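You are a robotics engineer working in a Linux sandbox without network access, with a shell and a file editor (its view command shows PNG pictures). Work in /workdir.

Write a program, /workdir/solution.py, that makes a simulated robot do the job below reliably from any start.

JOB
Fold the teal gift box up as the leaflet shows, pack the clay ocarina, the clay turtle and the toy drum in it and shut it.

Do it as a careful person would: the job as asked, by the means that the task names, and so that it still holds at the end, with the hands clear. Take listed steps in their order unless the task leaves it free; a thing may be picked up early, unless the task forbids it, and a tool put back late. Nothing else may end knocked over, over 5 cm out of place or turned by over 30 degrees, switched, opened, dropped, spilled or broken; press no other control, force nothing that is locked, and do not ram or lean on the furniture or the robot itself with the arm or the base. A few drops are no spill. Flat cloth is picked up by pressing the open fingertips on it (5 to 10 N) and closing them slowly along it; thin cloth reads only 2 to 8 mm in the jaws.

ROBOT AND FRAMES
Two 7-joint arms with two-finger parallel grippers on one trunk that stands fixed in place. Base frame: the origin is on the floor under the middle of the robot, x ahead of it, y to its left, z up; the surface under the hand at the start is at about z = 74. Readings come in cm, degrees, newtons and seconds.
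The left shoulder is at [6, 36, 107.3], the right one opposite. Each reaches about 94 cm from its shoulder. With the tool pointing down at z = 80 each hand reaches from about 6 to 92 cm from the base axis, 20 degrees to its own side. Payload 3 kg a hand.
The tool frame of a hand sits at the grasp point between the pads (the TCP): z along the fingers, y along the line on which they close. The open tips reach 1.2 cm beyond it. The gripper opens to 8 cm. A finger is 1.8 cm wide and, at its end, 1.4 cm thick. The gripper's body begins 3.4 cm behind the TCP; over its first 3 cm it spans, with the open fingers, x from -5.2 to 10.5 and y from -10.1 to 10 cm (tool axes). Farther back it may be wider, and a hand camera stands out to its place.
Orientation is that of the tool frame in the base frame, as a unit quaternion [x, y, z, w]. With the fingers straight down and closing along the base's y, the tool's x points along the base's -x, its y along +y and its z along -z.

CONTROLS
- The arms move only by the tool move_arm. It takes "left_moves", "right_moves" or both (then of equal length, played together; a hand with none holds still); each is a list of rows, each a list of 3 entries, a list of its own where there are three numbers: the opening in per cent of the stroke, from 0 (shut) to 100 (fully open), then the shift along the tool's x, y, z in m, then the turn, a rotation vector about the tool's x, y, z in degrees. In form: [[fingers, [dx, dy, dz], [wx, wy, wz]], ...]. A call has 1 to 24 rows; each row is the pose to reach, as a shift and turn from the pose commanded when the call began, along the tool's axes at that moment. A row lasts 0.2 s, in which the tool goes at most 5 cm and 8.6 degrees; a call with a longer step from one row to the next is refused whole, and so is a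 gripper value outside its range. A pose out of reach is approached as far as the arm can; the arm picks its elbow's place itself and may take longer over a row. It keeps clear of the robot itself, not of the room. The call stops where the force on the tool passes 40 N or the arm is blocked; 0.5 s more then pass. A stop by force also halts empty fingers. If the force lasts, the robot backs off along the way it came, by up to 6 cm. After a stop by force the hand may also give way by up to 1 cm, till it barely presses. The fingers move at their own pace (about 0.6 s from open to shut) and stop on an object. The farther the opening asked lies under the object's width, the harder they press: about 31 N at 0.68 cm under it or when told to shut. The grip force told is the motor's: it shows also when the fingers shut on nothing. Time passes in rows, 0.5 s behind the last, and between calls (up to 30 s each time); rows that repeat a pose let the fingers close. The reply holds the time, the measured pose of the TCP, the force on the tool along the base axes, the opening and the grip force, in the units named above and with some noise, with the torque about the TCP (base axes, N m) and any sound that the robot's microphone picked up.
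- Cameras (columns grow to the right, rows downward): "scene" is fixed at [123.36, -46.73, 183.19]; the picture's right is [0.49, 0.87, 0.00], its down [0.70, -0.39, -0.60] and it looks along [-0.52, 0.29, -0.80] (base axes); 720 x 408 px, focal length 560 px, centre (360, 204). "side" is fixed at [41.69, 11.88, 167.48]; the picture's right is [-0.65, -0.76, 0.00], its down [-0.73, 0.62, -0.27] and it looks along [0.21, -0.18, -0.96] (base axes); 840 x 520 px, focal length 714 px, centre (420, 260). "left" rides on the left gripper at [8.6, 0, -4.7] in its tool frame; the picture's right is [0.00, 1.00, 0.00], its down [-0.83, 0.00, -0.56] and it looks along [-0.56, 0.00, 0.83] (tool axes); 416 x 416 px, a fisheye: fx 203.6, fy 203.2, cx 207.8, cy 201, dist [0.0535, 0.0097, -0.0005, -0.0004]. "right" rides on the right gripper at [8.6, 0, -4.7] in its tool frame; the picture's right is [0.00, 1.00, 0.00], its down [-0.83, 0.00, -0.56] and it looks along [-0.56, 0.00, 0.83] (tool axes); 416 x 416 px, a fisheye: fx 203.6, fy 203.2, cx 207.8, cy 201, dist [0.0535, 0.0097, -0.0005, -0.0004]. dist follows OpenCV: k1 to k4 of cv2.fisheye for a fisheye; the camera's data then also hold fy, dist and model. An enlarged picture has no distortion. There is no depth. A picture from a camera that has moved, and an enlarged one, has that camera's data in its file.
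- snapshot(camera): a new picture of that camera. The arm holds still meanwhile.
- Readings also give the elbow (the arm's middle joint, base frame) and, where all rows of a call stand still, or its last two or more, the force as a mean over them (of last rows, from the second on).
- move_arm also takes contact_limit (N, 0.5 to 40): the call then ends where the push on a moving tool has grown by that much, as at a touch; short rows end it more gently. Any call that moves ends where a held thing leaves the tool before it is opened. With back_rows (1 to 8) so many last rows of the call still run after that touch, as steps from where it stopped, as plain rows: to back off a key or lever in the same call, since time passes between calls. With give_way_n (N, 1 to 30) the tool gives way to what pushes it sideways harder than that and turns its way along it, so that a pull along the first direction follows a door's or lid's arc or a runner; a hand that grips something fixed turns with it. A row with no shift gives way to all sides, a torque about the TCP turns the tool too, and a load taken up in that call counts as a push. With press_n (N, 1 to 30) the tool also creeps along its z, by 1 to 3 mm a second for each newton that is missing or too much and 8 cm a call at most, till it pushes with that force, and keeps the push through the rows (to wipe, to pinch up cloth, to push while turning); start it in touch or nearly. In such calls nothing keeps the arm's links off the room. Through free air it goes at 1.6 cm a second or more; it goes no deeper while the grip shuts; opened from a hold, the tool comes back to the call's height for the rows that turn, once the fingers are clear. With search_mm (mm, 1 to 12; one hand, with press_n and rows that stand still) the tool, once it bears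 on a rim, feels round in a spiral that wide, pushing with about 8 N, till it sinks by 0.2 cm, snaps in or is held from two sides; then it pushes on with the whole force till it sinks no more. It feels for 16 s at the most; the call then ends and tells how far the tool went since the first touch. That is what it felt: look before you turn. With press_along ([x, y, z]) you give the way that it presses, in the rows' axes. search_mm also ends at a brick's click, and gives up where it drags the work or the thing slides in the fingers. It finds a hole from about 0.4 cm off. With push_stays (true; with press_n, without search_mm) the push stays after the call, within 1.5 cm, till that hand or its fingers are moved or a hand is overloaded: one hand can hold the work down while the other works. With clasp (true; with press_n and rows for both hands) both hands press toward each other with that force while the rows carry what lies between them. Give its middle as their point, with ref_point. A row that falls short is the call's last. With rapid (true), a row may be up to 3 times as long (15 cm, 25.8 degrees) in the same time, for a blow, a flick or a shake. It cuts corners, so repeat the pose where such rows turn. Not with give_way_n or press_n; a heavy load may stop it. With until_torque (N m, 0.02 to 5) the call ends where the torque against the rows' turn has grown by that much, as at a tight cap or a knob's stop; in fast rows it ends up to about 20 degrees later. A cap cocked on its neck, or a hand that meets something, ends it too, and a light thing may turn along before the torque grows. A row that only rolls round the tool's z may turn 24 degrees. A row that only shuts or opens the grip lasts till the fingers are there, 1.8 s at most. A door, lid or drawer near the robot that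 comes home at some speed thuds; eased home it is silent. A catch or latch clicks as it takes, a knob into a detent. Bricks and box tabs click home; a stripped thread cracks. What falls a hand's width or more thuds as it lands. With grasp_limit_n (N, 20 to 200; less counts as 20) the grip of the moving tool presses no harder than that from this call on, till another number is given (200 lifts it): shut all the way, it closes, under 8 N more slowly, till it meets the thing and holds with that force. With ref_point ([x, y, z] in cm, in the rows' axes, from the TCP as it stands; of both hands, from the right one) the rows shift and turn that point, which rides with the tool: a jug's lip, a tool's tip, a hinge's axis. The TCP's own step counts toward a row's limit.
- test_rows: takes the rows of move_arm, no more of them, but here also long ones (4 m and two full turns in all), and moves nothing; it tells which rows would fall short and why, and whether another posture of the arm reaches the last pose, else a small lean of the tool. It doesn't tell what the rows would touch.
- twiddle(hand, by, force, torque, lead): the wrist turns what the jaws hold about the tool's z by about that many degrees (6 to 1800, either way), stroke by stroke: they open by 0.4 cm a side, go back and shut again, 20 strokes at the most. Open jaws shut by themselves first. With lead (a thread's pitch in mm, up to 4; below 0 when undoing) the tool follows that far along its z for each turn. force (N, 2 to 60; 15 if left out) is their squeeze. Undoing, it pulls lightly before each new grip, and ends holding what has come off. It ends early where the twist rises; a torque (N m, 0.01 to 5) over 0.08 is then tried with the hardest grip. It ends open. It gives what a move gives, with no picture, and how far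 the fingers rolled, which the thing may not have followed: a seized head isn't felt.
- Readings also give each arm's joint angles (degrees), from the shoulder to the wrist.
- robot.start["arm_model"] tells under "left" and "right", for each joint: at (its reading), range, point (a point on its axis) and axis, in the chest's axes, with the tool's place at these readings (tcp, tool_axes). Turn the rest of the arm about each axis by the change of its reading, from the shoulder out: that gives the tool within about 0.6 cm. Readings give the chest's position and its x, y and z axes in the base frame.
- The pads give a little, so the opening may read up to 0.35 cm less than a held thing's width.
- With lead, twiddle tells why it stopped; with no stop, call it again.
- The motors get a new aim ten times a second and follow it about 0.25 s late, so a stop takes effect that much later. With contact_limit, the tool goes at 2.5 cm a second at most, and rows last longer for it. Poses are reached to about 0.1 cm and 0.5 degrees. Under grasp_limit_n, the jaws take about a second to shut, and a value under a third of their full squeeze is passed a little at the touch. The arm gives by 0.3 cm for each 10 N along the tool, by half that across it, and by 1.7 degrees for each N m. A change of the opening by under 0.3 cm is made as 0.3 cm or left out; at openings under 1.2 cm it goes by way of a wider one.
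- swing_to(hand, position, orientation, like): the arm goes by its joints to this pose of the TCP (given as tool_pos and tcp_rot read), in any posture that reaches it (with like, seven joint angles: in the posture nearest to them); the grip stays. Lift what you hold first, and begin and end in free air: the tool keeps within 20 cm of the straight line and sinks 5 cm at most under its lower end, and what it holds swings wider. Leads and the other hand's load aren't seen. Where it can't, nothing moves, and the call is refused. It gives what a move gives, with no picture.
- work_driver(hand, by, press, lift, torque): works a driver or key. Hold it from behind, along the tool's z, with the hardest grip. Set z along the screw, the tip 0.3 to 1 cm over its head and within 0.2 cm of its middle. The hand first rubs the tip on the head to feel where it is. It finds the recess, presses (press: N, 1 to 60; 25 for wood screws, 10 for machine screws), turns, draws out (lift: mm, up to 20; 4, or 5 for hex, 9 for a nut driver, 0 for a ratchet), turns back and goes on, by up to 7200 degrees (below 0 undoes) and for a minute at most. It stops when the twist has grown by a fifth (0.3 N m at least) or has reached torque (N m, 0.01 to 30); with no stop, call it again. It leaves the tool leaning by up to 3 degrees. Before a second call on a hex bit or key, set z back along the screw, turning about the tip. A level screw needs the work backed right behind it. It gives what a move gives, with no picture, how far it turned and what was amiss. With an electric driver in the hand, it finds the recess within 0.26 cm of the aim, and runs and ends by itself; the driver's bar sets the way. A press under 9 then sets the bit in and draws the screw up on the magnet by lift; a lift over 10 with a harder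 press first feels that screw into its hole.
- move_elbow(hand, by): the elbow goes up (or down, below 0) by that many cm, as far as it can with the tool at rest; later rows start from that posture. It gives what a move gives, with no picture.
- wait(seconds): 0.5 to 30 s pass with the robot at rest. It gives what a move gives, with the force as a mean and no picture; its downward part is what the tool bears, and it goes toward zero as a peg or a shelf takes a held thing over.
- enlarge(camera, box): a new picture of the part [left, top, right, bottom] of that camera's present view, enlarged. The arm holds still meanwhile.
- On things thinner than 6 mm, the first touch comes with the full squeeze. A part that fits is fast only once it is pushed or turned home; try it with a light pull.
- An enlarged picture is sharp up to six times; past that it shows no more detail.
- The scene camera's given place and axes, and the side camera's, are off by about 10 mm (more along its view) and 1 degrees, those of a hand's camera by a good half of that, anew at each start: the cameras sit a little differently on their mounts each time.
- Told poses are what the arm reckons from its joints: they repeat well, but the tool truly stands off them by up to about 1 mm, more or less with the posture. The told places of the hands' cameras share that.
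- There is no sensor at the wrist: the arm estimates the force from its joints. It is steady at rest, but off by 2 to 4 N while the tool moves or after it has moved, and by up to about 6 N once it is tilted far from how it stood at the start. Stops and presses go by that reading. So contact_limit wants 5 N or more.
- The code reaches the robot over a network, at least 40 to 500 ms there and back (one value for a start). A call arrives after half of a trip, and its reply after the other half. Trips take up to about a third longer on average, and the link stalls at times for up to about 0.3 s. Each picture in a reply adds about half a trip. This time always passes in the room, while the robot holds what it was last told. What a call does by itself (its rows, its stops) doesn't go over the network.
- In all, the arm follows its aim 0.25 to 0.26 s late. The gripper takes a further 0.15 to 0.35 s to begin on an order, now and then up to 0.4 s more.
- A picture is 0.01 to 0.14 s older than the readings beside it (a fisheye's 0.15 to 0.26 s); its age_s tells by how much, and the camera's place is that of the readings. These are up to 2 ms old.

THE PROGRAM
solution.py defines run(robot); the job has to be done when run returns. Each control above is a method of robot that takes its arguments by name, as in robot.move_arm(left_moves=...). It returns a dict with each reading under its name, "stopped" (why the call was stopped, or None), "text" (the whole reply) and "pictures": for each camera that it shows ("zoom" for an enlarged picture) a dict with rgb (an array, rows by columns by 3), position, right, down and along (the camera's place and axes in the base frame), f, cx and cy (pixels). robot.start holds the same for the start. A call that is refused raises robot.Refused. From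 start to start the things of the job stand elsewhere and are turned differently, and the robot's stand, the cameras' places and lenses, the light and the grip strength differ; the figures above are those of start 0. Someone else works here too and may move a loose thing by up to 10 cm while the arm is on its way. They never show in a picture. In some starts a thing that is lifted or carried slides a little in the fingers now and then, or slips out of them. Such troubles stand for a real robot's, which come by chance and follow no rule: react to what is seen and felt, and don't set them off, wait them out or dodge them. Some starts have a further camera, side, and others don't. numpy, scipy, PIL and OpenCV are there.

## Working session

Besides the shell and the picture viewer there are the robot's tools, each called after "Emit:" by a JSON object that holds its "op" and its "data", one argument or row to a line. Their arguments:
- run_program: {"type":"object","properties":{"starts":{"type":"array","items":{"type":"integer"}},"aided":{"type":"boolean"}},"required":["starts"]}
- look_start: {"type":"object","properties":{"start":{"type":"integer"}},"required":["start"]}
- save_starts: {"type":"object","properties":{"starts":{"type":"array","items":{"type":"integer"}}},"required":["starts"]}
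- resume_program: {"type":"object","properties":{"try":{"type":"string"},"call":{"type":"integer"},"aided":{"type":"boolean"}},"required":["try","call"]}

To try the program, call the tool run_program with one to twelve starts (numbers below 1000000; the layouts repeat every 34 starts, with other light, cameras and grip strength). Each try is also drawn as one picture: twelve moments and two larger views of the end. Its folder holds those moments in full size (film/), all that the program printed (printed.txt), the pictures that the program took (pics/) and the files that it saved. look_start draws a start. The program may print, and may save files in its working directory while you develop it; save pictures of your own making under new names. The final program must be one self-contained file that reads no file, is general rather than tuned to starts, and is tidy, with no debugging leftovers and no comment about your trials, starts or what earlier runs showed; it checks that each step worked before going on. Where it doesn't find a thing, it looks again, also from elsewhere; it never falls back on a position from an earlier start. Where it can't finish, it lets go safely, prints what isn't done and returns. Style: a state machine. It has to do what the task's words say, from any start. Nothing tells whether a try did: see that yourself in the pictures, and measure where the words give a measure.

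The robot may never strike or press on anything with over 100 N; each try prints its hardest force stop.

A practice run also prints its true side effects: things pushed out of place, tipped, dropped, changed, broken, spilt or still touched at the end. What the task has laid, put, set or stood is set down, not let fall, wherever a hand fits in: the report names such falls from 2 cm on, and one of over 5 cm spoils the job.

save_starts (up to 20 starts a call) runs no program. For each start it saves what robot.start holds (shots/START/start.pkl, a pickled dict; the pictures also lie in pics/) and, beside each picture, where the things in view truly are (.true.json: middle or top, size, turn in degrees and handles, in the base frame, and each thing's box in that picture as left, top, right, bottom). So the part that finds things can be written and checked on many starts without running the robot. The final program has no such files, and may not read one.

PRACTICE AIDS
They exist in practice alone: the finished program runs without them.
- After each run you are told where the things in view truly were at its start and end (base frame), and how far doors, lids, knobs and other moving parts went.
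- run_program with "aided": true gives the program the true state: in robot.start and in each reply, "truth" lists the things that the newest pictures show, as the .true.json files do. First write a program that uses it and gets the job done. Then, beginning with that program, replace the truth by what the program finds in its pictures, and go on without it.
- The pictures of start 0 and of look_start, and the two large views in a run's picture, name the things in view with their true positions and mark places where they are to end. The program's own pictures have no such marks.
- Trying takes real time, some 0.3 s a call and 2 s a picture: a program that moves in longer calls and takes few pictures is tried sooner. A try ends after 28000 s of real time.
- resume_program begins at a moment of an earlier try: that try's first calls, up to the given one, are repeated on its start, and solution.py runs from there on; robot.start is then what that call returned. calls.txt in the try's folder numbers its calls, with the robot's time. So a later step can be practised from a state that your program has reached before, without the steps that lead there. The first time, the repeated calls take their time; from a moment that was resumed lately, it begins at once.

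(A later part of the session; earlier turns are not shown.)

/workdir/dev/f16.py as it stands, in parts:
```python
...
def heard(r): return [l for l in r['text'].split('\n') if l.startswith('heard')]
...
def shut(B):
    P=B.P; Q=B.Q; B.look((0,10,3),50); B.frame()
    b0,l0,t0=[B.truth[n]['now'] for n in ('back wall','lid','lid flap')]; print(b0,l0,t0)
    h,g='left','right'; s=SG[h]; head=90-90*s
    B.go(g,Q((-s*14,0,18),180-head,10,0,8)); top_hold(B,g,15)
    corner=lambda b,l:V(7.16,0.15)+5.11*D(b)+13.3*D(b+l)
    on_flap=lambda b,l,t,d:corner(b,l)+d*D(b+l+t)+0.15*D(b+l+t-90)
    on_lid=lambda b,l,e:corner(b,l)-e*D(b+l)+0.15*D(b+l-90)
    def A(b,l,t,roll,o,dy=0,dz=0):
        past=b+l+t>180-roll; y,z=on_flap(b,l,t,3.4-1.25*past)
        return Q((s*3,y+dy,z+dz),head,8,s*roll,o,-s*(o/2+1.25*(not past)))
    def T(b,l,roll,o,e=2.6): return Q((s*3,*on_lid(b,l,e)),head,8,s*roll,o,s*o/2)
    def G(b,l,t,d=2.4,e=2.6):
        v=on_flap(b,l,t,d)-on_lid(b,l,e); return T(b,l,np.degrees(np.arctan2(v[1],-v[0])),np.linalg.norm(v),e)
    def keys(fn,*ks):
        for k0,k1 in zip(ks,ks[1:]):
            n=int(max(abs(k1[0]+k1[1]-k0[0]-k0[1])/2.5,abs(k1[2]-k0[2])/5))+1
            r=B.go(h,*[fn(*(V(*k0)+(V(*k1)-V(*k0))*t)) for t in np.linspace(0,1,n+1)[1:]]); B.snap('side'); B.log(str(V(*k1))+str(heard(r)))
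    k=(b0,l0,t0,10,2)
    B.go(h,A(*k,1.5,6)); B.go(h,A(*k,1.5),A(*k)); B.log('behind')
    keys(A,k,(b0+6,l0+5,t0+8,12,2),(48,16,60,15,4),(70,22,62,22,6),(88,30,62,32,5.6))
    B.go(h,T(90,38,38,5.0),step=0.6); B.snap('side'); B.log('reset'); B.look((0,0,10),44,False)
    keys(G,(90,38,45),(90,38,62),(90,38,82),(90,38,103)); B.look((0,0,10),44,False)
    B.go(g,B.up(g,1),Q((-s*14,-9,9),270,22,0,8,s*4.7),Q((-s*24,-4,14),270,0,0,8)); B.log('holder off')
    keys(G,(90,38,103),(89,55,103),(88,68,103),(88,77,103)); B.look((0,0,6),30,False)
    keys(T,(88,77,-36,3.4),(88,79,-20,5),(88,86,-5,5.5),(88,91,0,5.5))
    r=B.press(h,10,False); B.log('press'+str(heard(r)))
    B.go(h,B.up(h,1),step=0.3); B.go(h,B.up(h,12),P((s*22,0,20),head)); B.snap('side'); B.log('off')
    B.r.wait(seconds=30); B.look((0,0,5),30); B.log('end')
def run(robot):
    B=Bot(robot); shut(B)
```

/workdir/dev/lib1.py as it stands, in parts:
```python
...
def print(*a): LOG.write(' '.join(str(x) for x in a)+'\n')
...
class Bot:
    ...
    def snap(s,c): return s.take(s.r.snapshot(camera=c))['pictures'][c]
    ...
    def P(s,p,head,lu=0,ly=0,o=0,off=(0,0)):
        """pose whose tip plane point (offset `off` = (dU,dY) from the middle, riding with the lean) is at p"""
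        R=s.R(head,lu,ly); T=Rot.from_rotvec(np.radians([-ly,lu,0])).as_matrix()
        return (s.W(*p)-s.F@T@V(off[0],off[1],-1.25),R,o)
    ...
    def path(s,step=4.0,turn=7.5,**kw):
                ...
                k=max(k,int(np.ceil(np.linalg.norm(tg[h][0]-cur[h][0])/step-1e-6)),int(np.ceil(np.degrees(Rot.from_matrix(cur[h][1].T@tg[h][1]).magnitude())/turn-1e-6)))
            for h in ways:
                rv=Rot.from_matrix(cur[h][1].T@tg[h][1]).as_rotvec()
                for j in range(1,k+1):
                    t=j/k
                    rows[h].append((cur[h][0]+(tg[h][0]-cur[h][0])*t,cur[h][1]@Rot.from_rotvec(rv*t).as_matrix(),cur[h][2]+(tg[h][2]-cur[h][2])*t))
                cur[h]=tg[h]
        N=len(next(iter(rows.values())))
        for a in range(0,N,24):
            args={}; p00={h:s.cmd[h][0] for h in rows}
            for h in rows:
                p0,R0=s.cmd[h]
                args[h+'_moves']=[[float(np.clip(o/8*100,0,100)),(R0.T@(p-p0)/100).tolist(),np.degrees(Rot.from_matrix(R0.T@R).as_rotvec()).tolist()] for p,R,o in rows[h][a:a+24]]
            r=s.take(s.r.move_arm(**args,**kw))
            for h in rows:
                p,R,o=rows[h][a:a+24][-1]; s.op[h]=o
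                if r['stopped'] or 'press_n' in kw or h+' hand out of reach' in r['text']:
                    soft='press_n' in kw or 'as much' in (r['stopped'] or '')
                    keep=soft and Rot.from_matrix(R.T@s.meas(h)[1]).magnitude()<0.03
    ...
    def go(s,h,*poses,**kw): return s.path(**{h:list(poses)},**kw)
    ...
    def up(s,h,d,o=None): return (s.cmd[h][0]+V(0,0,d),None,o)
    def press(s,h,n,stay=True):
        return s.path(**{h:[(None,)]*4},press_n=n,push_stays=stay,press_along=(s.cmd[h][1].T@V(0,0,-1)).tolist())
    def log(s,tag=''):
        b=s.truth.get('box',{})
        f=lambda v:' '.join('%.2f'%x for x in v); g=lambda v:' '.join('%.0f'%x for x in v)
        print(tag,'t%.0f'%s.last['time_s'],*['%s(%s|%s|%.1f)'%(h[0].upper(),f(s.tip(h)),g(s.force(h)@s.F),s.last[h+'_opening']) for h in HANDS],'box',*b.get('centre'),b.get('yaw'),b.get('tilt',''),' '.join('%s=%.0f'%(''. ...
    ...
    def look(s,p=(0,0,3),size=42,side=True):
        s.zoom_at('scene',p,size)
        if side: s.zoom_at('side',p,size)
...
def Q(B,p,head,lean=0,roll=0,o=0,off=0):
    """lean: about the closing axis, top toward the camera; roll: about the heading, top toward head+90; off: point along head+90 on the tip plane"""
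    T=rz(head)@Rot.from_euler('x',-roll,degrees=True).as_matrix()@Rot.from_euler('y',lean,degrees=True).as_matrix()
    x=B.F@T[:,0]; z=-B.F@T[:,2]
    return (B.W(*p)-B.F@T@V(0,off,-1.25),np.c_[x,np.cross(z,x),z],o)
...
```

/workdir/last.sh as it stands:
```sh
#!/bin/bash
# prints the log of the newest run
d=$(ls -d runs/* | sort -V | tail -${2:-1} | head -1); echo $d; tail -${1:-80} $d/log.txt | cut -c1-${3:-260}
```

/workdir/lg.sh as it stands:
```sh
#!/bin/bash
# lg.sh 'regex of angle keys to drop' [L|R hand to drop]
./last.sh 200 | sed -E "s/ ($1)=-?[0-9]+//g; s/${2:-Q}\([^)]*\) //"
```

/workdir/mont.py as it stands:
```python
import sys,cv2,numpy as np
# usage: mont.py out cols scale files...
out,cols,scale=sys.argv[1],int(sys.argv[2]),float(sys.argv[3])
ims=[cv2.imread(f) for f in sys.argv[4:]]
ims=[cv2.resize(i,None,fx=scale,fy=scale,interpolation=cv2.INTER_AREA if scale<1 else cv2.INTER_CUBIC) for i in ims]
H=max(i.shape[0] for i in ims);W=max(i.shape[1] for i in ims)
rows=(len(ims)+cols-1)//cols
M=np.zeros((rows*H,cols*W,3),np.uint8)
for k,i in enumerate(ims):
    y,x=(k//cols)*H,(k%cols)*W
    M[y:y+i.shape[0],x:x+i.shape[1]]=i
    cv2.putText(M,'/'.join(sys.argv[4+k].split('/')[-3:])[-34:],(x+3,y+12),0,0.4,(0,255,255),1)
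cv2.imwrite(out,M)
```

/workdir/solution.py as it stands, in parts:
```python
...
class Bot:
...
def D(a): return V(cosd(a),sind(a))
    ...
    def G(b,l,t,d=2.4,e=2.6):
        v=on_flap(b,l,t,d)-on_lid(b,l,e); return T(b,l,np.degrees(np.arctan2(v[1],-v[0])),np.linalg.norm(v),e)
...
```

Emit:
{"op": "resume_program", "data": {
  "try": "030_start2",
  "call": 265,
  "aided": true
}}

```text
start 2: the program ran to its end; ended at 540 s after 50 calls; force stops 0; side effects: none; picture: runs/031_start2/film.png
truly, at the start (base frame, cm): teal gift box middle [59.5, -3.9, 74.1], turned 91.0 degrees; clay ocarina middle [64.4, 14.5, 75.1], turned -19.0 degrees; teal gift box inside top [59.3, -3.9, 74.3], turned 91.0 degrees; clay turtle middle [65.9, 21.5, 75.1], turned 170.0 degrees; toy drum middle [43.8, 14.4, 75.1], turned 152.0 degrees; leaflet middle [59.8, 38.0, 87.3], turned 5.0 degrees; teal gift box left back ear middle [50.0, -14.4, 74.1], turned to 0.0 degrees (shut 90.0, open 0.0); teal gift box left side middle [59.7, -14.1, 74.1], turned to -0.0 degrees (shut 90.0, open 0.0); teal gift box back wall middle [49.7, -4.2, 74.1], turned to -0.0 degrees (shut 90.0, open 0.0); teal gift box left lid wing middle [40.5, -13.5, 74.1], turned to 0.0 degrees (shut 90.0, open 0.0); teal gift box lid middle [40.5, -4.4, 74.1], turned to 0.0 degrees (shut 90.0, open 0.0); teal gift box left front ear middle [69.5, -13.9, 74.1], turned to -0.0 degrees (shut 90.0, open 0.0); teal gift box right back ear middle [49.5, 6.0, 74.1], turned to 0.0 degrees (shut 90.0, open 0.0); teal gift box front wall middle [69.2, -3.7, 74.1], turned to -0.0 degrees (shut 90.0, open 0.0); teal gift box lid flap middle [31.8, -4.6, 74.1], turned to 0.0 degrees (shut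 90.0, open 0.0); teal gift box right lid wing middle [40.0, 4.7, 74.1], turned to 0.0 degrees (shut 90.0, open 0.0)
truly, at the end (base frame, cm): teal gift box middle [55.7, -3.2, 74.2], turned 87.0 degrees; clay ocarina middle [64.4, 14.5, 75.1], turned -19.0 degrees; teal gift box inside top [55.5, -3.2, 74.3], turned 87.0 degrees; clay turtle middle [65.9, 21.5, 75.1], turned 170.0 degrees; toy drum middle [43.8, 14.4, 75.1], turned 152.0 degrees; teal gift box right lid wing middle [48.6, 4.1, 84.6], turned to 96.5 degrees (shut 90.0, open 0.0); teal gift box left side middle [55.3, -10.9, 76.7], turned to 89.5 degrees (shut 90.0, open 0.0); teal gift box left lid wing middle [48.0, -9.9, 84.6], turned to 96.4 degrees (shut 90.0, open 0.0); teal gift box left front ear middle [62.3, -8.3, 76.7], turned to 89.6 degrees (shut 90.0, open 0.0); teal gift box lid flap middle [48.7, -2.9, 92.9], turned to 25.6 degrees (shut 90.0, open 0.0); teal gift box right side middle [56.0, 4.4, 76.7], turned to 89.5 degrees (shut 90.0, open 0.0); leaflet middle [59.8, 38.0, 87.3], turned 5.0 degrees; teal gift box right back ear middle [48.9, 1.9, 76.7], turned to 86.7 degrees (shut 90.0, open 0.0); teal gift box lid middle [46.4, -2.8, 84.6], turned to 50.2 degrees (shut 90.0, open 0.0); teal gift box wall top middle [62.5, -3.5, 79.3], turned to 87.6 degrees (shut 90.0, open 0.0); teal gift box right front ear middle [62.7, 1.2, 76.7], turned to 89.6 degrees (shut 90.0, open 0.0)
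truly, parts that move: teal gift box left back ear turns from 90 (shut) to 0 (open) degrees: 0 at the start, 0 to 88 on the way, 86.7 at the end; teal gift box left side turns from 90 (shut) to 0 (open) degrees: -0 at the start, -0 to 89.5 on the way, 89.5 at the end; teal gift box back wall turns from 90 (shut) to 0 (open) degrees: -0 at the start, -0 to 90.5 on the way, 90.5 at the end; teal gift box left lid wing turns from 90 (shut) to 0 (open) degrees: 0 at the start, 0 to 172 on the way, 96.4 at the end; teal gift box lid turns from 90 (shut) to 0 (open) degrees: 0 at the start, 0 to 88.3 on the way, 50.2 at the end; teal gift box left front ear turns from 90 (shut) to 0 (open) degrees: -0 at the start, -0 to 89.6 on the way, 89.6 at the end; teal gift box right back ear turns from 90 (shut) to 0 (open) degrees: 0 at the start, 0 to 90 on the way, 86.7 at the end; teal gift box front wall turns from 90 (shut) to 0 (open) degrees: -0 at the start, -0 to 90 on the way, 89.4 at the end
```

```bash
cd /workdir; ./lg.sh 'lfe|rfe|fw|iw|wt|ls|rs|lbe|rbe' | cut -c1-200 | tail -34; ls runs/031_start2/pics | grep png | tr '\n' ' '
```

```text
runs/031_start2
22.6 5.5 50.5
top 5.46 t468 L(20.01 14.05 14.00|-1 0 0|0.0) R(-10.58 -7.00 5.34|-4 1 14|8.0) box 56.8 -3.6 74.3 91.0 2 bw=22 l=6 rlw=97
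behind t471 L(3.00 26.67 11.27|-2 0 1|2.0) R(-10.54 -6.99 5.32|-4 0 16|8.0) box 56.8 -3.6 74.3 91.0 1 llw=97 l=6 lf=50 rlw=97
[28.6 10.5 58.5 12.   2. ][] t472 L(3.00 23.91 13.91|-1 1 1|2.0) R(-10.53 -7.00 5.31|-3 1 16|8.0) box 56.8 -3.6 74.3 91.0 1 llw=97 l=14 lf=56 rlw=97
[48. 16. 60. 15.  4.][] t476 L(3.00 17.76 18.00|-1 0 0|4.1) R(-10.52 -6.99 5.32|-3 1 16|8.0) box 56.8 -3.5 74.2 91.0 1 bw=48 llw=97 l=17 lf=59 rlw=97
[70. 22. 62. 22.  6.][] t479 L(3.05 9.41 18.29|-1 1 0|5.8) R(-10.52 -7.00 5.32|-2 1 15|8.0) box 56.9 -3.5 74.2 91.0 1 llw=97 l=24 lf=63 rlw=97
[88.  30.  62.  32.   5.6][] t482 L(3.07 1.29 15.71|-2 0 2|5.6) R(-10.51 -6.97 5.32|-2 1 16|8.0) box 56.9 -3.5 74.2 91.0 0 bw=90 llw=97 l=28 lf=63 rlw=97
reset t484 L(3.07 -1.27 15.32|-2 2 1|5.2) R(-10.52 -7.10 5.32|0 -3 14|8.0) box 56.9 -3.5 74.5 90.0 3 llw=97 l=36 lf=51 rlw=97
[90. 38. 62.][] t487 L(3.04 -1.36 14.70|-2 0 2|4.4) R(-10.47 -6.98 5.32|-1 1 15|8.0) box 56.9 -3.5 74.2 90.0 0 bw=90 llw=97 l=39 lf=62 rlw=97
[90. 38. 82.][] t488 L(3.04 -1.26 14.25|-2 0 2|4.0) R(-10.47 -6.98 5.32|-1 1 15|8.0) box 56.9 -3.5 74.1 90.0 0 bw=86 llw=97 l=45 lf=74 rlw=97
[ 90.  38. 103.][] t490 L(3.04 -0.97 13.93|-2 -1 1|3.3) R(-10.48 -6.98 5.32|-1 2 16|8.0) box 56.9 -3.5 74.1 90.0 0 bw=76 llw=97 l=57 lf=78 rlw=97
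holder off t493 L(3.03 -1.01 13.92|-1 -1 1|3.3) R(-23.96 -3.97 13.29|0 1 -1|8.0) box 56.4 -3.5 74.1 91.0 0 bw=78 llw=97 l=57 lf=70 rlw=97
[ 89.  55. 103.][] t495 L(3.06 -2.98 11.36|-1 -0 2|3.3) R(-23.96 -3.95 13.31|-0 1 -2|8.0) box 55.6 -3.5 74.1 92.0 0 bw=86 llw=96 l=64 lf=68 rlw=96
[ 88.  68. 103.][] t497 L(3.11 -3.89 9.07|-0 1 -0|3.3) R(-23.88 -3.93 13.28|0 1 -1|8.0) box 54.9 -3.6 74.1 93.0 0 bw=90 llw=96 l=70 lf=62 rlw=96
[ 88.  77. 103.][] t499 L(3.03 -4.33 7.22|-1 1 -1|3.3) R(-23.89 -3.95 13.27|0 1 -1|8.0) box 54.6 -3.7 74.2 93.0 0 bw=90 llw=96 l=78 lf=56 rlw=96
[ 88.  79. -20.   5.][] t500 L(3.08 -5.50 6.94|-2 -0 -1|5.0) R(-23.88 -3.94 13.26|-0 1 -1|8.0) box 54.9 -3.6 74.1 91.0 0 llw=96 l=79 lf=51 rlw=96
[88.  86.  -5.   5.5][] t502 L(3.08 -6.10 6.34|-1 -1 3|5.3) R(-23.89 -3.97 13.23|1 0 -0|8.0) box 55.2 -3.4 74.1 90.0 0 llw=96 l=85 lf=42 rlw=96
[88.  91.   0.   5.5][] t504 L(3.05 -6.13 5.92|0 0 7|5.3) R(-23.89 -3.96 13.25|1 0 -0|8.0) box 55.2 -3.4 74.1 90.0 0 llw=96 l=88 lf=11 rlw=96
press[] t505 L(3.07 -6.13 5.80|0 1 10|5.4) R(-23.90 -3.95 13.26|1 0 -0|8.0) box 55.2 -3.4 74.1 90.0 0 llw=96 l=88 lf=4 rlw=96
off t509 L(21.97 0.11 19.47|-2 -0 -1|0.0) R(-23.91 -3.98 13.23|0 1 -0|8.0) box 55.7 -3.2 74.2 87.0 0 llw=96 l=50 lf=26 rlw=96
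end t509 L(21.97 0.11 19.47|-2 -0 -1|0.0) R(-23.91 -3.98 13.23|0 1 -0|8.0) box 55.7 -3.2 74.2 87.0 0 llw=96 l=50 lf=26 rlw=96
317_scene.png 318_zoom.png 319_side.png 320_zoom.png 329_side.png 331_side.png 333_side.png 336_side.png 338_side.png 339_zoom.png 341_side.png 343_side.png 345_side.png 346_zoom.png 349_side.png 351_side.png 353_side.png 354_zoom.png 356_side.png 358_side.png 360_side.png 365_side.png 368_zoom.png 369_zoom.png 
```

```bash
cd /workdir
python - <<'E'
s=open('dev/f16.py').read()
a=s.index("    keys(A,k,(b0+6"); b=s.index("def run(robot)")
s=s[:a]+'''    keys(A,k,(b0+6,l0+5,t0+8,12,2),(48,16,60,15,4),(70,22,62,15,6),(88,30,61,15,6))
    B.go(g,B.up(g,1),Q((-s*14,-9,9),270,22,0,8,s*4.7)); B.log('holder off')
    keys(A,(88,30,61,15,6),(89,48,58,12,5.4))
    B.go(h,T(89,54,24,5.2),step=0.6); B.snap('side'); B.log('reset')
    K=lambda y,z,u=0,lean=30:Q((s*u,y,z),90,lean,0,8)
    B.go(g,Q((-s*26,2,14),180-head,0,0,8),K(14,12,-22,10),K(12.5,6,0),K(10,4.0)); B.go(g,K(8.25,4.0),step=0.4); B.log('backstop')
    B.look((0,0,8),44,False)
    keys(G,(89,54,45),(89,54,62),(89,55,82),(89,57,102),(89,68,102),(89,77,102)); B.look((0,0,6),30,False)
    keys(T,(89,77,-36,3.4),(89,79,-25,5)); B.go(g,K(11,4.2),K(14,14,-20,10)); B.log('backstop off')
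    keys(T,(89,79,-25,5),(88,86,-5,5.5),(88,91,0,5.5))
    r=B.press(h,10,False); B.log('press'+str(heard(r)))
    B.go(h,B.up(h,1),step=0.3); B.go(h,B.up(h,12),P((s*22,0,20),head)); B.snap('side'); B.log('off')
    B.r.wait(seconds=30); B.look((0,0,5),30); B.log('end')
'''+s[b:]
open('dev/f17.py','w').write(s)
E
cat dev/lib1.py dev/f17.py > solution.py
```

```text
(no output)
```

Emit:
{"op": "resume_program", "data": {
  "try": "030_start2",
  "call": 265,
  "aided": true
}}

```text
start 2: the program crashed; ended at 496 s after 28 calls; force stops 0; side effects: gift box lid is still touched; gift box flap is still touched; picture: runs/032_start2/film.png
truly, at the start (base frame, cm): teal gift box middle [59.5, -3.9, 74.1], turned 91.0 degrees; clay ocarina middle [64.4, 14.5, 75.1], turned -19.0 degrees; teal gift box inside top [59.3, -3.9, 74.3], turned 91.0 degrees; clay turtle middle [65.9, 21.5, 75.1], turned 170.0 degrees; toy drum middle [43.8, 14.4, 75.1], turned 152.0 degrees; leaflet middle [59.8, 38.0, 87.3], turned 5.0 degrees; teal gift box left back ear middle [50.0, -14.4, 74.1], turned to 0.0 degrees (shut 90.0, open 0.0); teal gift box left side middle [59.7, -14.1, 74.1], turned to -0.0 degrees (shut 90.0, open 0.0); teal gift box back wall middle [49.7, -4.2, 74.1], turned to -0.0 degrees (shut 90.0, open 0.0); teal gift box left lid wing middle [40.5, -13.5, 74.1], turned to 0.0 degrees (shut 90.0, open 0.0); teal gift box lid middle [40.5, -4.4, 74.1], turned to 0.0 degrees (shut 90.0, open 0.0); teal gift box left front ear middle [69.5, -13.9, 74.1], turned to -0.0 degrees (shut 90.0, open 0.0); teal gift box right back ear middle [49.5, 6.0, 74.1], turned to 0.0 degrees (shut 90.0, open 0.0); teal gift box front wall middle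 [69.2, -3.7, 74.1], turned to -0.0 degrees (shut 90.0, open 0.0); teal gift box lid flap middle [31.8, -4.6, 74.1], turned to 0.0 degrees (shut 90.0, open 0.0); teal gift box right lid wing middle [40.0, 4.7, 74.1], turned to 0.0 degrees (shut 90.0, open 0.0)
truly, at the end (base frame, cm): teal gift box middle [57.7, -3.5, 74.1], turned 87.0 degrees; clay ocarina middle [64.4, 14.5, 75.1], turned -19.0 degrees; teal gift box inside top [57.6, -3.5, 74.3], turned 87.0 degrees; clay turtle middle [65.9, 21.5, 75.1], turned 170.0 degrees; toy drum middle [43.8, 14.4, 75.1], turned 152.0 degrees; teal gift box lid flap middle [62.7, -3.8, 87.6], turned to 51.4 degrees (shut 90.0, open 0.0); teal gift box lid middle [55.7, -3.4, 83.6], turned to 48.5 degrees (shut 90.0, open 0.0); teal gift box right lid wing middle [57.5, 3.4, 82.4], turned to 97.1 degrees (shut 90.0, open 0.0); teal gift box left back ear middle [50.7, -8.0, 76.7], turned to 90.0 degrees (shut 90.0, open 0.0); teal gift box wall top middle [64.6, -3.9, 79.3], turned to 87.6 degrees (shut 90.0, open 0.0); teal gift box left lid wing middle [56.8, -10.5, 82.4], turned to 97.0 degrees (shut 90.0, open 0.0); teal gift box right side middle [58.2, 4.1, 76.7], turned to 89.1 degrees (shut 90.0, open 0.0); teal gift box right front ear middle [64.8, 0.8, 76.7], turned to 89.6 degrees (shut 90.0, open 0.0); teal gift box back wall middle [50.6, -3.2, 76.7], turned to 90.5 degrees (shut 90.0, open 0.0); teal gift box inner wall middle [64.2, -3.9, 76.8], turned to 91.6 degrees (shut 90.0, open 0.0); teal gift box front wall middle [64.9, -3.9, 76.7], turned to 89.4 degrees (shut 90.0, open 0.0)
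truly, parts that move: teal gift box left back ear turns from 90 (shut) to 0 (open) degrees: 0 at the start, 0 to 90 on the way, 90 at the end; teal gift box left side turns from 90 (shut) to 0 (open) degrees: -0 at the start, -0 to 89.2 on the way, 89.1 at the end; teal gift box back wall turns from 90 (shut) to 0 (open) degrees: -0 at the start, -0 to 90.5 on the way, 90.5 at the end; teal gift box left lid wing turns from 90 (shut) to 0 (open) degrees: 0 at the start, 0 to 97.1 on the way, 97 at the end; teal gift box lid turns from 90 (shut) to 0 (open) degrees: 0 at the start, 0 to 49.9 on the way, 48.5 at the end; teal gift box left front ear turns from 90 (shut) to 0 (open) degrees: -0 at the start, -0 to 89.6 on the way, 89.6 at the end; teal gift box right back ear turns from 90 (shut) to 0 (open) degrees: 0 at the start, 0 to 90 on the way, 90 at the end; teal gift box front wall turns from 90 (shut) to 0 (open) degrees: -0 at the start, -0 to 89.4 on the way, 89.4 at the end
Traceback (most recent call last):
  File "solution.py", line 157, in run
    B=Bot(robot); shut(B)
                  ~~~~^^^
  File "solution.py", line 148, in shut
    B.go(g,Q((-s*26,2,14),180-head,0,0,8),K(14,12,-22,10),K(12.5,6,0),K(10,4.0)); B.go(g,K(8.25,4.0),step=0.4); B.log('backstop')
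                                                                                  ~~~~^^^^^^^^^^^^^^^^^^^^^^^^
  File "solution.py", line 95, in go
    def go(s,h,*poses,**kw): return s.path(**{h:list(poses)},**kw)
                                    ~~~~~~^^^^^^^^^^^^^^^^^^^^^^^^
  File "solution.py", line 76, in path
    r=s.take(s.r.move_arm(**args,**kw))
             ~~~~~~~~~~~~^^^^^^^^^^^^^
Refused: row 1 steps farther than a row can; nothing moved
```

```bash
cd /workdir; ./lg.sh 'lfe|rfe|fw|iw|wt|ls|rs|lbe|rbe' | cut -c1-200 | tail -34; ls runs/032_start2/pics | grep png | tr '\n' ' '
```

```text
runs/032_start2
22.6 5.5 50.5
top 5.42 t468 L(20.01 14.05 14.00|-2 -0 1|0.0) R(-10.51 -6.97 5.32|-2 1 14|8.0) box 56.8 -3.6 74.3 91.0 1 bw=22 l=6 rlw=97
behind t471 L(3.03 26.66 11.29|-2 -0 0|2.0) R(-10.50 -6.98 5.30|-2 1 15|8.0) box 56.8 -3.6 74.3 91.0 1 llw=97 l=6 lf=50 rlw=97
[28.6 10.5 58.5 12.   2. ][] t472 L(3.04 23.88 13.91|-1 2 0|2.0) R(-10.50 -6.98 5.30|-2 1 15|8.0) box 56.8 -3.6 74.3 91.0 1 llw=97 l=14 lf=56 rlw=97
[48. 16. 60. 15.  4.][] t476 L(2.96 17.76 17.98|-2 0 -0|4.1) R(-10.49 -6.98 5.30|-2 1 15|8.0) box 56.8 -3.5 74.2 91.0 1 bw=48 llw=97 l=17 lf=60 rlw=97
[70. 22. 62. 15.  6.][] t479 L(3.05 9.58 18.80|-2 1 0|5.8) R(-10.48 -6.98 5.30|-2 1 15|8.0) box 56.9 -3.5 74.2 91.0 1 llw=97 l=24 lf=63 rlw=97
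[88. 30. 61. 15.  6.][] t482 L(3.14 1.85 16.44|-2 1 2|5.8) R(-10.48 -6.95 5.30|-1 2 15|8.0) box 56.9 -3.5 74.2 91.0 0 llw=97 l=28 lf=64 rlw=97
holder off t483 L(3.03 1.78 16.44|-2 2 1|5.8) R(-18.73 -8.81 8.28|1 -0 0|8.0) box 56.9 -3.6 74.2 90.0 0 bw=90 llw=97 l=28 lf=64 rlw=97
[89.  48.  58.  12.   5.4][] t486 L(3.12 -1.98 13.35|-3 0 2|5.5) R(-18.76 -8.82 8.26|-0 -0 -0|8.0) box 56.7 -3.6 74.1 90.0 0 bw=90 llw=97 l=46 lf=63 rlw=97
reset t487 L(3.10 -3.64 12.90|-3 1 2|5.2) R(-18.76 -8.82 8.25|0 -1 -0|8.0) box 57.5 -3.5 74.1 88.0 0 bw=90 llw=97 l=50 lf=51 rlw=97
  TEXT ['right hand out of reach, approached as far as the arm can: row 7 (row 7: the arm would meet the other arm; short by 3.8 cm and 3.0 degrees)']
  TEXT ['right hand out of reach, approached as far as the arm can: row 1 (row 1: the arm would meet the other arm; short by 0.3 cm and 0.0 degrees)']
318_scene.png 319_zoom.png 320_side.png 321_zoom.png 330_side.png 332_side.png 334_side.png 336_side.png 340_side.png 342_side.png 
```

```bash
cd /workdir && python - <<'E'
s=open('dev/f17.py').read()
a=s.index("    keys(A,k,(b0+6"); b=s.index("    keys(T,(89,77,-36,3.4)")
s=s[:a]+'''    def G(b,l,t,e,hover,d=2.2):
        p=on_flap(b,l,t,d); v=p-on_lid(b,l,e)-hover*D(b+l-90); o=np.linalg.norm(v)
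        return Q((s*3,*p),head,8,s*np.degrees(np.arctan2(v[1],-v[0])),o,-s*o/2)
    keys(A,k,(b0+6,l0+5,t0+8,12,2),(48,16,60,15,3),(70,22,62,15,3.6),(88,30,61,10,3.6))
    B.go(g,B.up(g,1),Q((-s*14,-9,9),270,22,0,8,s*4.7)); B.log('holder off')
    keys(A,(88,30,61,10,3.6),(89,54,57,-16,3.6))
    K=lambda y,z,u=0,lean=33:Q((s*u,y,z),90,lean,0,8)
    B.go(g,Q((-s*26,2,14),180-head,0,0,8),K(14,12,-22,10),K(12.5,6,0),K(10,4.0)); B.go(g,K(8.25,4.0),step=0.4); B.log('backstop')
    B.look((0,0,8),44,False)
    keys(G,(89,54,57,0.8,0.8),(89,56,70,1.2,0.7),(89,58,85,1.8,0.4),(89,60,102,2.4,0.2),(89,68,102,2.6,0),(89,77,102,2.6,0)); B.look((0,0,6),30,False)
'''+s[b:]
s=s.replace("keys(T,(89,77,-36,3.4)","keys(T,(89,77,-33,3.3)")
open('dev/f17.py','w').write(s)
s=open('dev/lib1.py').read()
s=s.replace("""        for a in range(0,N,24):
            args={}""","""        for a in range(0,N,24):
            if any(np.linalg.norm(rows[h][a][0]-s.cmd[h][0])>4.9 or Rot.from_matrix(rows[h][a][1].T@s.cmd[h][1]).magnitude()>0.149 for h in rows): print('ABORT path'); return s.last
            args={}""")
open('dev/lib1.py','w').write(s)
E
cat dev/lib1.py dev/f17.py > solution.py
```

```text
(no output)
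```

Emit:
{"op": "resume_program", "data": {
  "try": "030_start2",
  "call": 265,
  "aided": true
}}

```text
start 2: the program ran to its end; ended at 549 s after 51 calls; force stops 2, the hardest at 55 N; side effects: none; picture: runs/033_start2/film.png
truly, at the start (base frame, cm): teal gift box middle [59.5, -3.9, 74.1], turned 91.0 degrees; clay ocarina middle [64.4, 14.5, 75.1], turned -19.0 degrees; teal gift box inside top [59.3, -3.9, 74.3], turned 91.0 degrees; clay turtle middle [65.9, 21.5, 75.1], turned 170.0 degrees; toy drum middle [43.8, 14.4, 75.1], turned 152.0 degrees; leaflet middle [59.8, 38.0, 87.3], turned 5.0 degrees; teal gift box left back ear middle [50.0, -14.4, 74.1], turned to 0.0 degrees (shut 90.0, open 0.0); teal gift box left side middle [59.7, -14.1, 74.1], turned to -0.0 degrees (shut 90.0, open 0.0); teal gift box back wall middle [49.7, -4.2, 74.1], turned to -0.0 degrees (shut 90.0, open 0.0); teal gift box left lid wing middle [40.5, -13.5, 74.1], turned to 0.0 degrees (shut 90.0, open 0.0); teal gift box lid middle [40.5, -4.4, 74.1], turned to 0.0 degrees (shut 90.0, open 0.0); teal gift box left front ear middle [69.5, -13.9, 74.1], turned to -0.0 degrees (shut 90.0, open 0.0); teal gift box right back ear middle [49.5, 6.0, 74.1], turned to 0.0 degrees (shut 90.0, open 0.0); teal gift box front wall middle [69.2, -3.7, 74.1], turned to -0.0 degrees (shut 90.0, open 0.0); teal gift box lid flap middle [31.8, -4.6, 74.1], turned to 0.0 degrees (shut 90.0, open 0.0); teal gift box right lid wing middle [40.0, 4.7, 74.1], turned to 0.0 degrees (shut 90.0, open 0.0)
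truly, at the end (base frame, cm): teal gift box middle [57.9, -3.6, 74.1], turned 90.0 degrees; clay ocarina middle [64.4, 14.5, 75.1], turned -19.0 degrees; teal gift box inside top [57.8, -3.6, 74.3], turned 90.0 degrees; clay turtle middle [65.9, 21.5, 75.1], turned 170.0 degrees; toy drum middle [43.8, 14.4, 75.1], turned 152.0 degrees; teal gift box right lid wing middle [57.7, 3.4, 79.5], turned to 96.9 degrees (shut 90.0, open 0.0); teal gift box left back ear middle [51.1, -8.4, 76.7], turned to 89.3 degrees (shut 90.0, open 0.0); teal gift box left lid wing middle [57.6, -10.5, 79.5], turned to 96.8 degrees (shut 90.0, open 0.0); leaflet middle [59.8, 38.0, 87.3], turned 5.0 degrees; teal gift box right side middle [58.0, 4.1, 76.7], turned to 89.7 degrees (shut 90.0, open 0.0); teal gift box left side middle [57.9, -11.2, 76.7], turned to 89.7 degrees (shut 90.0, open 0.0); teal gift box back wall middle [50.6, -3.5, 76.7], turned to 85.8 degrees (shut 90.0, open 0.0); teal gift box right back ear middle [51.1, 1.3, 76.7], turned to 89.3 degrees (shut 90.0, open 0.0); teal gift box lid middle [56.8, -3.6, 81.3], turned to 76.6 degrees (shut 90.0, open 0.0); teal gift box lid flap middle [63.7, -3.6, 81.2], turned to 90.6 degrees (shut 90.0, open 0.0); teal gift box wall top middle [64.8, -3.6, 79.2], turned to 94.2 degrees (shut 90.0, open 0.0)
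truly, parts that move: teal gift box left back ear turns from 90 (shut) to 0 (open) degrees: 0 at the start, 0 to 90 on the way, 89.3 at the end; teal gift box left side turns from 90 (shut) to 0 (open) degrees: -0 at the start, -0 to 89.7 on the way, 89.7 at the end; teal gift box back wall turns from 90 (shut) to 0 (open) degrees: -0 at the start, -0 to 90.5 on the way, 85.8 at the end; teal gift box left lid wing turns from 90 (shut) to 0 (open) degrees: 0 at the start, 0 to 97.1 on the way, 96.8 at the end; teal gift box lid turns from 90 (shut) to 0 (open) degrees: 0 at the start, 0 to 76.6 on the way, 76.6 at the end; teal gift box left front ear turns from 90 (shut) to 0 (open) degrees: -0 at the start, -0 to 89.6 on the way, 89.6 at the end; teal gift box right back ear turns from 90 (shut) to 0 (open) degrees: 0 at the start, 0 to 90 on the way, 89.3 at the end; teal gift box front wall turns from 90 (shut) to 0 (open) degrees: -0 at the start, -0 to 89.4 on the way, 89.4 at the end
```

```bash
cd /workdir; ./lg.sh 'lfe|rfe|fw|iw|wt|ls|rs|lbe|rbe' | cut -c1-200 | tail -34; ls runs/033_start2/pics | grep png | tr '\n' ' '
```

```text
runs/033_start2
22.6 5.5 50.5
top 5.42 t468 L(20.01 14.05 14.00|-2 -0 0|0.0) R(-10.59 -7.01 5.32|-4 1 13|8.0) box 56.7 -3.6 74.3 91.0 1 bw=22 l=6 rlw=97
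behind t472 L(3.07 26.61 11.37|-2 -0 1|2.0) R(-10.56 -7.02 5.30|-4 1 15|8.0) box 56.8 -3.6 74.3 91.0 1 llw=97 l=6 lf=50 rlw=97
[28.6 10.5 58.5 12.   2. ][] t474 L(3.06 23.81 13.96|-2 2 1|2.0) R(-10.54 -7.05 5.29|-4 0 15|8.0) box 56.8 -3.5 74.3 91.0 1 llw=97 l=14 lf=56 rlw=97
[48. 16. 60. 15.  3.][] t477 L(3.01 17.23 18.17|-2 0 1|3.0) R(-10.52 -7.03 5.29|-3 1 16|8.0) box 56.8 -3.5 74.2 91.0 1 bw=48 llw=97 l=17 lf=58 rlw=97
[70.  22.  62.  15.   3.6][] t480 L(3.06 8.40 19.11|-2 -0 -0|3.5) R(-10.50 -7.04 5.29|-3 0 16|8.0) box 56.8 -3.5 74.2 91.0 1 llw=97 l=24 lf=61 rlw=97
[88.  30.  61.  10.   3.6][] t483 L(3.00 0.69 16.97|-1 -0 1|3.6) R(-10.51 -7.00 5.30|-2 1 16|8.0) box 56.8 -3.5 74.2 91.0 0 llw=97 l=28 lf=63 rlw=97
holder off t484 L(3.00 0.66 16.94|-2 0 1|3.5) R(-18.71 -8.81 8.28|1 0 0|8.0) box 56.8 -3.5 74.2 91.0 0 bw=90 llw=97 l=28 lf=62 rlw=97
[ 89.   54.   57.  -16.    3.6][] t487 L(3.15 -3.74 13.16|-2 0 1|3.5) R(-18.67 -8.80 8.30|-0 1 0|8.0) box 56.5 -3.5 74.1 91.0 0 llw=97 l=51 lf=64 rlw=97
backstop t497 L(3.10 -3.76 13.27|-1 -1 2|3.6) R(0.02 8.30 4.09|1 2 -2|8.0) box 56.5 -3.5 74.1 91.0 0 bw=90 llw=97 l=49 lf=69 rlw=97
[89.  56.  70.   1.2  0.7][] t498 L(2.98 -3.97 12.44|-0 -0 2|3.6) R(0.01 8.28 4.09|1 2 -2|8.0) box 56.5 -3.6 74.1 91.0 0 bw=90 llw=97 l=52 lf=74 rlw=97
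[89.  58.  85.   1.8  0.4][] t500 L(3.09 -3.86 11.56|-1 -1 1|3.6) R(0.02 8.30 4.10|1 2 -2|8.0) box 56.5 -3.5 74.1 91.0 0 bw=90 llw=97 l=56 lf=82 rlw=97
[ 89.   60.  102.    2.4   0.2][] t501 L(3.01 -3.56 10.76|-3 -3 2|3.1) R(0.02 8.35 4.09|1 3 -2|8.0) box 56.5 -3.6 74.1 91.0 0 bw=89 llw=97 l=60 lf=95 rlw=97
[ 89.   68.  102.    2.6   0. ][] t503 L(3.12 -4.19 9.01|-2 -2 2|3.1) R(0.02 8.35 4.11|1 3 -2|8.0) box 56.6 -3.5 74.1 92.0 0 bw=89 llw=97 l=69 lf=94 rlw=97
  SHORT left 0.85
[ 89.   77.  102.    2.6   0. ][] t505 L(3.01 -4.52 7.99|3 4 17|3.5) R(0.01 8.35 4.11|1 3 -2|8.0) box 56.6 -3.6 74.1 91.0 0 bw=89 llw=97 l=73 lf=94 rlw=97
  SHORT left 1.03
[ 89.  79. -25.   5.][] t507 L(2.93 -5.38 7.61|0 8 22|5.3) R(-0.00 8.30 4.12|1 -1 -2|8.0) box 57.0 -3.6 74.1 92.0 0 bw=86 l=76 lf=90 rlw=97
backstop off t510 L(2.93 -5.40 7.61|0 7 22|5.3) R(-19.92 14.05 14.04|2 0 -1|8.0) box 57.0 -3.6 74.1 92.0 0 llw=97 l=76 lf=90 rlw=97
STOP stopped in row 5 (left hand): the force on the tool passed its limit at 54 N (the readings are from after the stop); the commanded pose is now the measured one
[88.  86.  -5.   5.5][] t512 L(2.90 -5.96 8.23|-2 1 3|6.2) R(-20.03 14.01 14.06|2 0 -0|8.0) box 57.4 -3.6 74.1 91.0 0 llw=97 l=77 lf=91 rlw=97
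STOP stopped in row 2 (left hand): the force on the tool passed its limit at 55 N (the readings are from after the stop); the commanded pose is now the measured one
[88.  91.   0.   5.5][] t513 L(2.90 -6.21 8.41|-2 -0 2|5.9) R(-20.03 14.03 14.07|2 1 -0|8.0) box 57.8 -3.6 74.1 90.0 0 llw=97 l=77 lf=90 rlw=97
press[] t514 L(2.91 -6.24 8.36|-2 1 10|5.5) R(-20.02 14.03 14.07|2 1 -0|8.0) box 57.9 -3.6 74.1 90.0 0 llw=97 l=77 lf=90 rlw=97
off t518 L(21.97 0.19 19.54|-3 -1 -1|0.0) R(-20.03 14.02 14.06|2 1 -1|8.0) box 57.9 -3.6 74.1 90.0 0 bw=86 llw=97 l=77 lf=91 rlw=97
end t518 L(21.97 0.19 19.54|-3 -1 -1|0.0) R(-20.03 14.02 14.06|2 1 -1|8.0) box 57.9 -3.6 74.1 90.0 0 bw=86 llw=97 l=77 lf=91 rlw=97
318_scene.png 319_zoom.png 320_side.png 321_zoom.png 330_side.png 332_side.png 334_side.png 337_side.png 340_side.png 344_zoom.png 346_side.png 348_side.png 350_side.png 352_side.png 354_side.png 355_zoom.png 357_side.png 361_side.png 363_side.png 367_side.png 370_zoom.png 371_zoom.png 
```

```bash
cd /workdir
sed -i 's/K(8.25,4.0)/K(8.05,4.0)/; s/(89,60,102,2.4,0.2),(89,68,102,2.6,0),(89,77,102,2.6,0))/(89,60,107,2.4,0.2),(89,68,107,2.6,0),(89,78,107,2.6,0))/; s/keys(T,(89,77,-33,3.3)/keys(T,(89,78,-35,3.1)/' dev/f17.py; cat dev/lib1.py dev/f17.py > solution.py
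```

```text
(no output)
```

Emit:
{"op": "resume_program", "data": {
  "try": "030_start2",
  "call": 265,
  "aided": true
}}

```text
start 2: the program ran to its end; ended at 550 s after 51 calls; force stops 0; side effects: none; picture: runs/034_start2/film.png
truly, at the start (base frame, cm): teal gift box middle [59.5, -3.9, 74.1], turned 91.0 degrees; clay ocarina middle [64.4, 14.5, 75.1], turned -19.0 degrees; teal gift box inside top [59.3, -3.9, 74.3], turned 91.0 degrees; clay turtle middle [65.9, 21.5, 75.1], turned 170.0 degrees; toy drum middle [43.8, 14.4, 75.1], turned 152.0 degrees; leaflet middle [59.8, 38.0, 87.3], turned 5.0 degrees; teal gift box left back ear middle [50.0, -14.4, 74.1], turned to 0.0 degrees (shut 90.0, open 0.0); teal gift box left side middle [59.7, -14.1, 74.1], turned to -0.0 degrees (shut 90.0, open 0.0); teal gift box back wall middle [49.7, -4.2, 74.1], turned to -0.0 degrees (shut 90.0, open 0.0); teal gift box left lid wing middle [40.5, -13.5, 74.1], turned to 0.0 degrees (shut 90.0, open 0.0); teal gift box lid middle [40.5, -4.4, 74.1], turned to 0.0 degrees (shut 90.0, open 0.0); teal gift box left front ear middle [69.5, -13.9, 74.1], turned to -0.0 degrees (shut 90.0, open 0.0); teal gift box right back ear middle [49.5, 6.0, 74.1], turned to 0.0 degrees (shut 90.0, open 0.0); teal gift box front wall middle [69.2, -3.7, 74.1], turned to -0.0 degrees (shut 90.0, open 0.0); teal gift box lid flap middle [31.8, -4.6, 74.1], turned to 0.0 degrees (shut 90.0, open 0.0); teal gift box right lid wing middle [40.0, 4.7, 74.1], turned to 0.0 degrees (shut 90.0, open 0.0)
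truly, at the end (base frame, cm): teal gift box middle [57.9, -3.8, 74.2], turned 91.0 degrees; clay ocarina middle [64.4, 14.5, 75.1], turned -19.0 degrees; teal gift box inside top [57.7, -3.8, 74.3], turned 91.0 degrees; clay turtle middle [65.9, 21.5, 75.1], turned 170.0 degrees; toy drum middle [43.8, 14.4, 75.1], turned 152.0 degrees; teal gift box left back ear middle [51.2, -8.8, 76.7], turned to 89.6 degrees (shut 90.0, open 0.0); leaflet middle [59.8, 38.0, 87.3], turned 5.0 degrees; teal gift box left lid wing middle [57.6, -10.8, 77.0], turned to 96.5 degrees (shut 90.0, open 0.0); teal gift box left side middle [58.1, -11.5, 76.7], turned to 89.7 degrees (shut 90.0, open 0.0); teal gift box right side middle [57.7, 3.8, 76.7], turned to 89.7 degrees (shut 90.0, open 0.0); teal gift box right lid wing middle [57.2, 3.2, 77.0], turned to 96.6 degrees (shut 90.0, open 0.0); teal gift box back wall middle [50.6, -4.0, 76.7], turned to 87.7 degrees (shut 90.0, open 0.0); teal gift box right back ear middle [50.9, 0.8, 76.7], turned to 89.6 degrees (shut 90.0, open 0.0); teal gift box lid middle [57.2, -3.8, 78.9], turned to 95.1 degrees (shut 90.0, open 0.0); teal gift box wall top middle [64.7, -3.6, 79.3], turned to 87.6 degrees (shut 90.0, open 0.0); teal gift box inner wall middle [64.3, -3.6, 76.8], turned to 91.6 degrees (shut 90.0, open 0.0)
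truly, parts that move: teal gift box left back ear turns from 90 (shut) to 0 (open) degrees: 0 at the start, 0 to 90 on the way, 89.6 at the end; teal gift box left side turns from 90 (shut) to 0 (open) degrees: -0 at the start, -0 to 89.7 on the way, 89.7 at the end; teal gift box back wall turns from 90 (shut) to 0 (open) degrees: -0 at the start, -0 to 90.5 on the way, 87.7 at the end; teal gift box left lid wing turns from 90 (shut) to 0 (open) degrees: 0 at the start, 0 to 97.1 on the way, 96.5 at the end; teal gift box lid turns from 90 (shut) to 0 (open) degrees: 0 at the start, 0 to 95.1 on the way, 95.1 at the end; teal gift box left front ear turns from 90 (shut) to 0 (open) degrees: -0 at the start, -0 to 89.6 on the way, 89.6 at the end; teal gift box right back ear turns from 90 (shut) to 0 (open) degrees: 0 at the start, 0 to 90 on the way, 89.6 at the end; teal gift box front wall turns from 90 (shut) to 0 (open) degrees: -0 at the start, -0 to 89.4 on the way, 89.4 at the end
```

```bash
cd /workdir; ./lg.sh 'lfe|rfe|fw|iw|ls|rs|lbe|rbe' | cut -c1-200 | tail -15; ls runs/034_start2/pics | grep png | tr '\n' ' '
```

```text
holder off t484 L(3.04 0.67 16.88|-2 -0 1|3.7) R(-18.72 -8.86 8.30|0 0 0|8.0) box 56.8 -3.6 74.2 91.0 0 bw=90 llw=97 l=28 lf=65 rlw=97 wt=88
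[ 89.   54.   57.  -16.    3.6][] t487 L(3.13 -3.77 13.22|-1 1 1|3.7) R(-18.82 -8.83 8.27|-1 -0 1|8.0) box 56.5 -3.7 74.1 91.0 0 llw=97 l=50 lf=66 rlw=97 wt=88
backstop t497 L(3.11 -3.78 13.24|-1 -1 0|3.7) R(-0.01 7.98 4.12|1 2 -2|8.0) box 56.8 -3.7 74.1 91.0 0 bw=90 llw=97 l=48 lf=74 rlw=97 wt=88
[89.  56.  70.   1.2  0.7][] t498 L(3.01 -3.91 12.41|-1 -1 2|3.4) R(-0.06 7.96 4.13|1 1 -3|8.0) box 56.9 -3.8 74.1 91.0 0 bw=90 llw=97 l=52 lf=82 rlw=97 wt=88
[89.  58.  85.   1.8  0.4][] t500 L(3.10 -3.85 11.52|-1 -1 1|3.4) R(-0.06 7.99 4.13|1 2 -3|8.0) box 56.9 -3.7 74.1 92.0 0 bw=90 llw=97 l=55 lf=89 rlw=97 wt=88
[ 89.   60.  107.    2.4   0.2][] t502 L(3.08 -3.53 10.69|-1 -3 2|3.2) R(-0.07 8.02 4.15|1 3 -3|8.0) box 56.9 -3.8 74.1 91.0 0 bw=89 llw=97 l=59 lf=106 rlw=97 wt=88
[ 89.   68.  107.    2.6   0. ][] t503 L(3.06 -4.07 9.13|-1 -4 2|3.2) R(-0.06 8.02 4.15|1 3 -2|8.0) box 56.9 -3.8 74.1 92.0 0 bw=89 l=68 lf=105 rlw=97 wt=88
[ 89.   78.  107.    2.6   0. ][] t505 L(3.14 -4.51 7.19|1 -1 5|3.1) R(-0.06 7.96 4.16|1 2 -2|8.0) box 56.9 -3.7 74.1 92.0 0 bw=90 l=76 lf=108 rlw=97 wt=88
[ 89.  79. -25.   5.][] t507 L(3.05 -5.46 6.87|1 3 7|5.0) R(-0.09 7.92 4.14|1 -1 -2|8.0) box 57.5 -3.8 75.8 92.0 13 bw=87 l=84 lf=95 rlw=97 wt=88
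backstop off t510 L(3.03 -5.50 6.83|1 2 6|5.0) R(-20.02 13.97 14.09|2 -2 -2|8.0) box 57.5 -3.8 75.8 92.0 13 bw=87 llw=97 l=85 lf=92 rlw=97 wt=88
[88.  86.  -5.   5.5][] t512 L(3.07 -6.07 6.28|-2 1 -0|5.5) R(-20.05 13.95 14.07|2 -2 -2|8.0) box 57.9 -3.7 74.1 91.0 0 llw=96 l=90 lf=89 rlw=97 wt=88
[88.  91.   0.   5.5][] t513 L(3.09 -6.10 5.66|-1 -0 2|5.5) R(-20.03 13.95 14.07|2 -1 -2|8.0) box 57.9 -3.8 74.1 91.0 0 llw=96 l=92 lf=88 rlw=97 wt=88
press[] t514 L(3.09 -6.15 5.04|0 1 5|5.5) R(-20.03 13.95 14.08|2 -1 -2|8.0) box 57.9 -3.8 74.1 91.0 0 llw=96 l=95 lf=85 rlw=97 wt=88
off t519 L(21.93 0.04 19.84|-2 -1 -0|0.0) R(-20.05 13.92 14.05|2 -1 -1|8.0) box 57.9 -3.8 74.2 91.0 0 bw=88 llw=96 l=95 rlw=97 wt=88
end t519 L(21.93 0.04 19.84|-2 -1 -0|0.0) R(-20.05 13.92 14.05|2 -1 -1|8.0) box 57.9 -3.8 74.2 91.0 0 bw=88 llw=96 l=95 rlw=97 wt=88
318_scene.png 319_zoom.png 320_side.png 321_zoom.png 330_side.png 332_side.png 334_side.png 336_side.png 340_side.png 344_zoom.png 346_side.png 348_side.png 350_side.png 352_side.png 354_side.png 355_zoom.png 357_side.png 361_side.png 363_side.png 367_side.png 370_zoom.png 371_zoom.png 
```

```bash
cd /workdir
P=runs/034_start2/pics; python mont.py v/a.png 2 1 $P/344_zoom.png $P/355_zoom.png $P/370_zoom.png $P/371_zoom.png
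```

```text
(no output)
```

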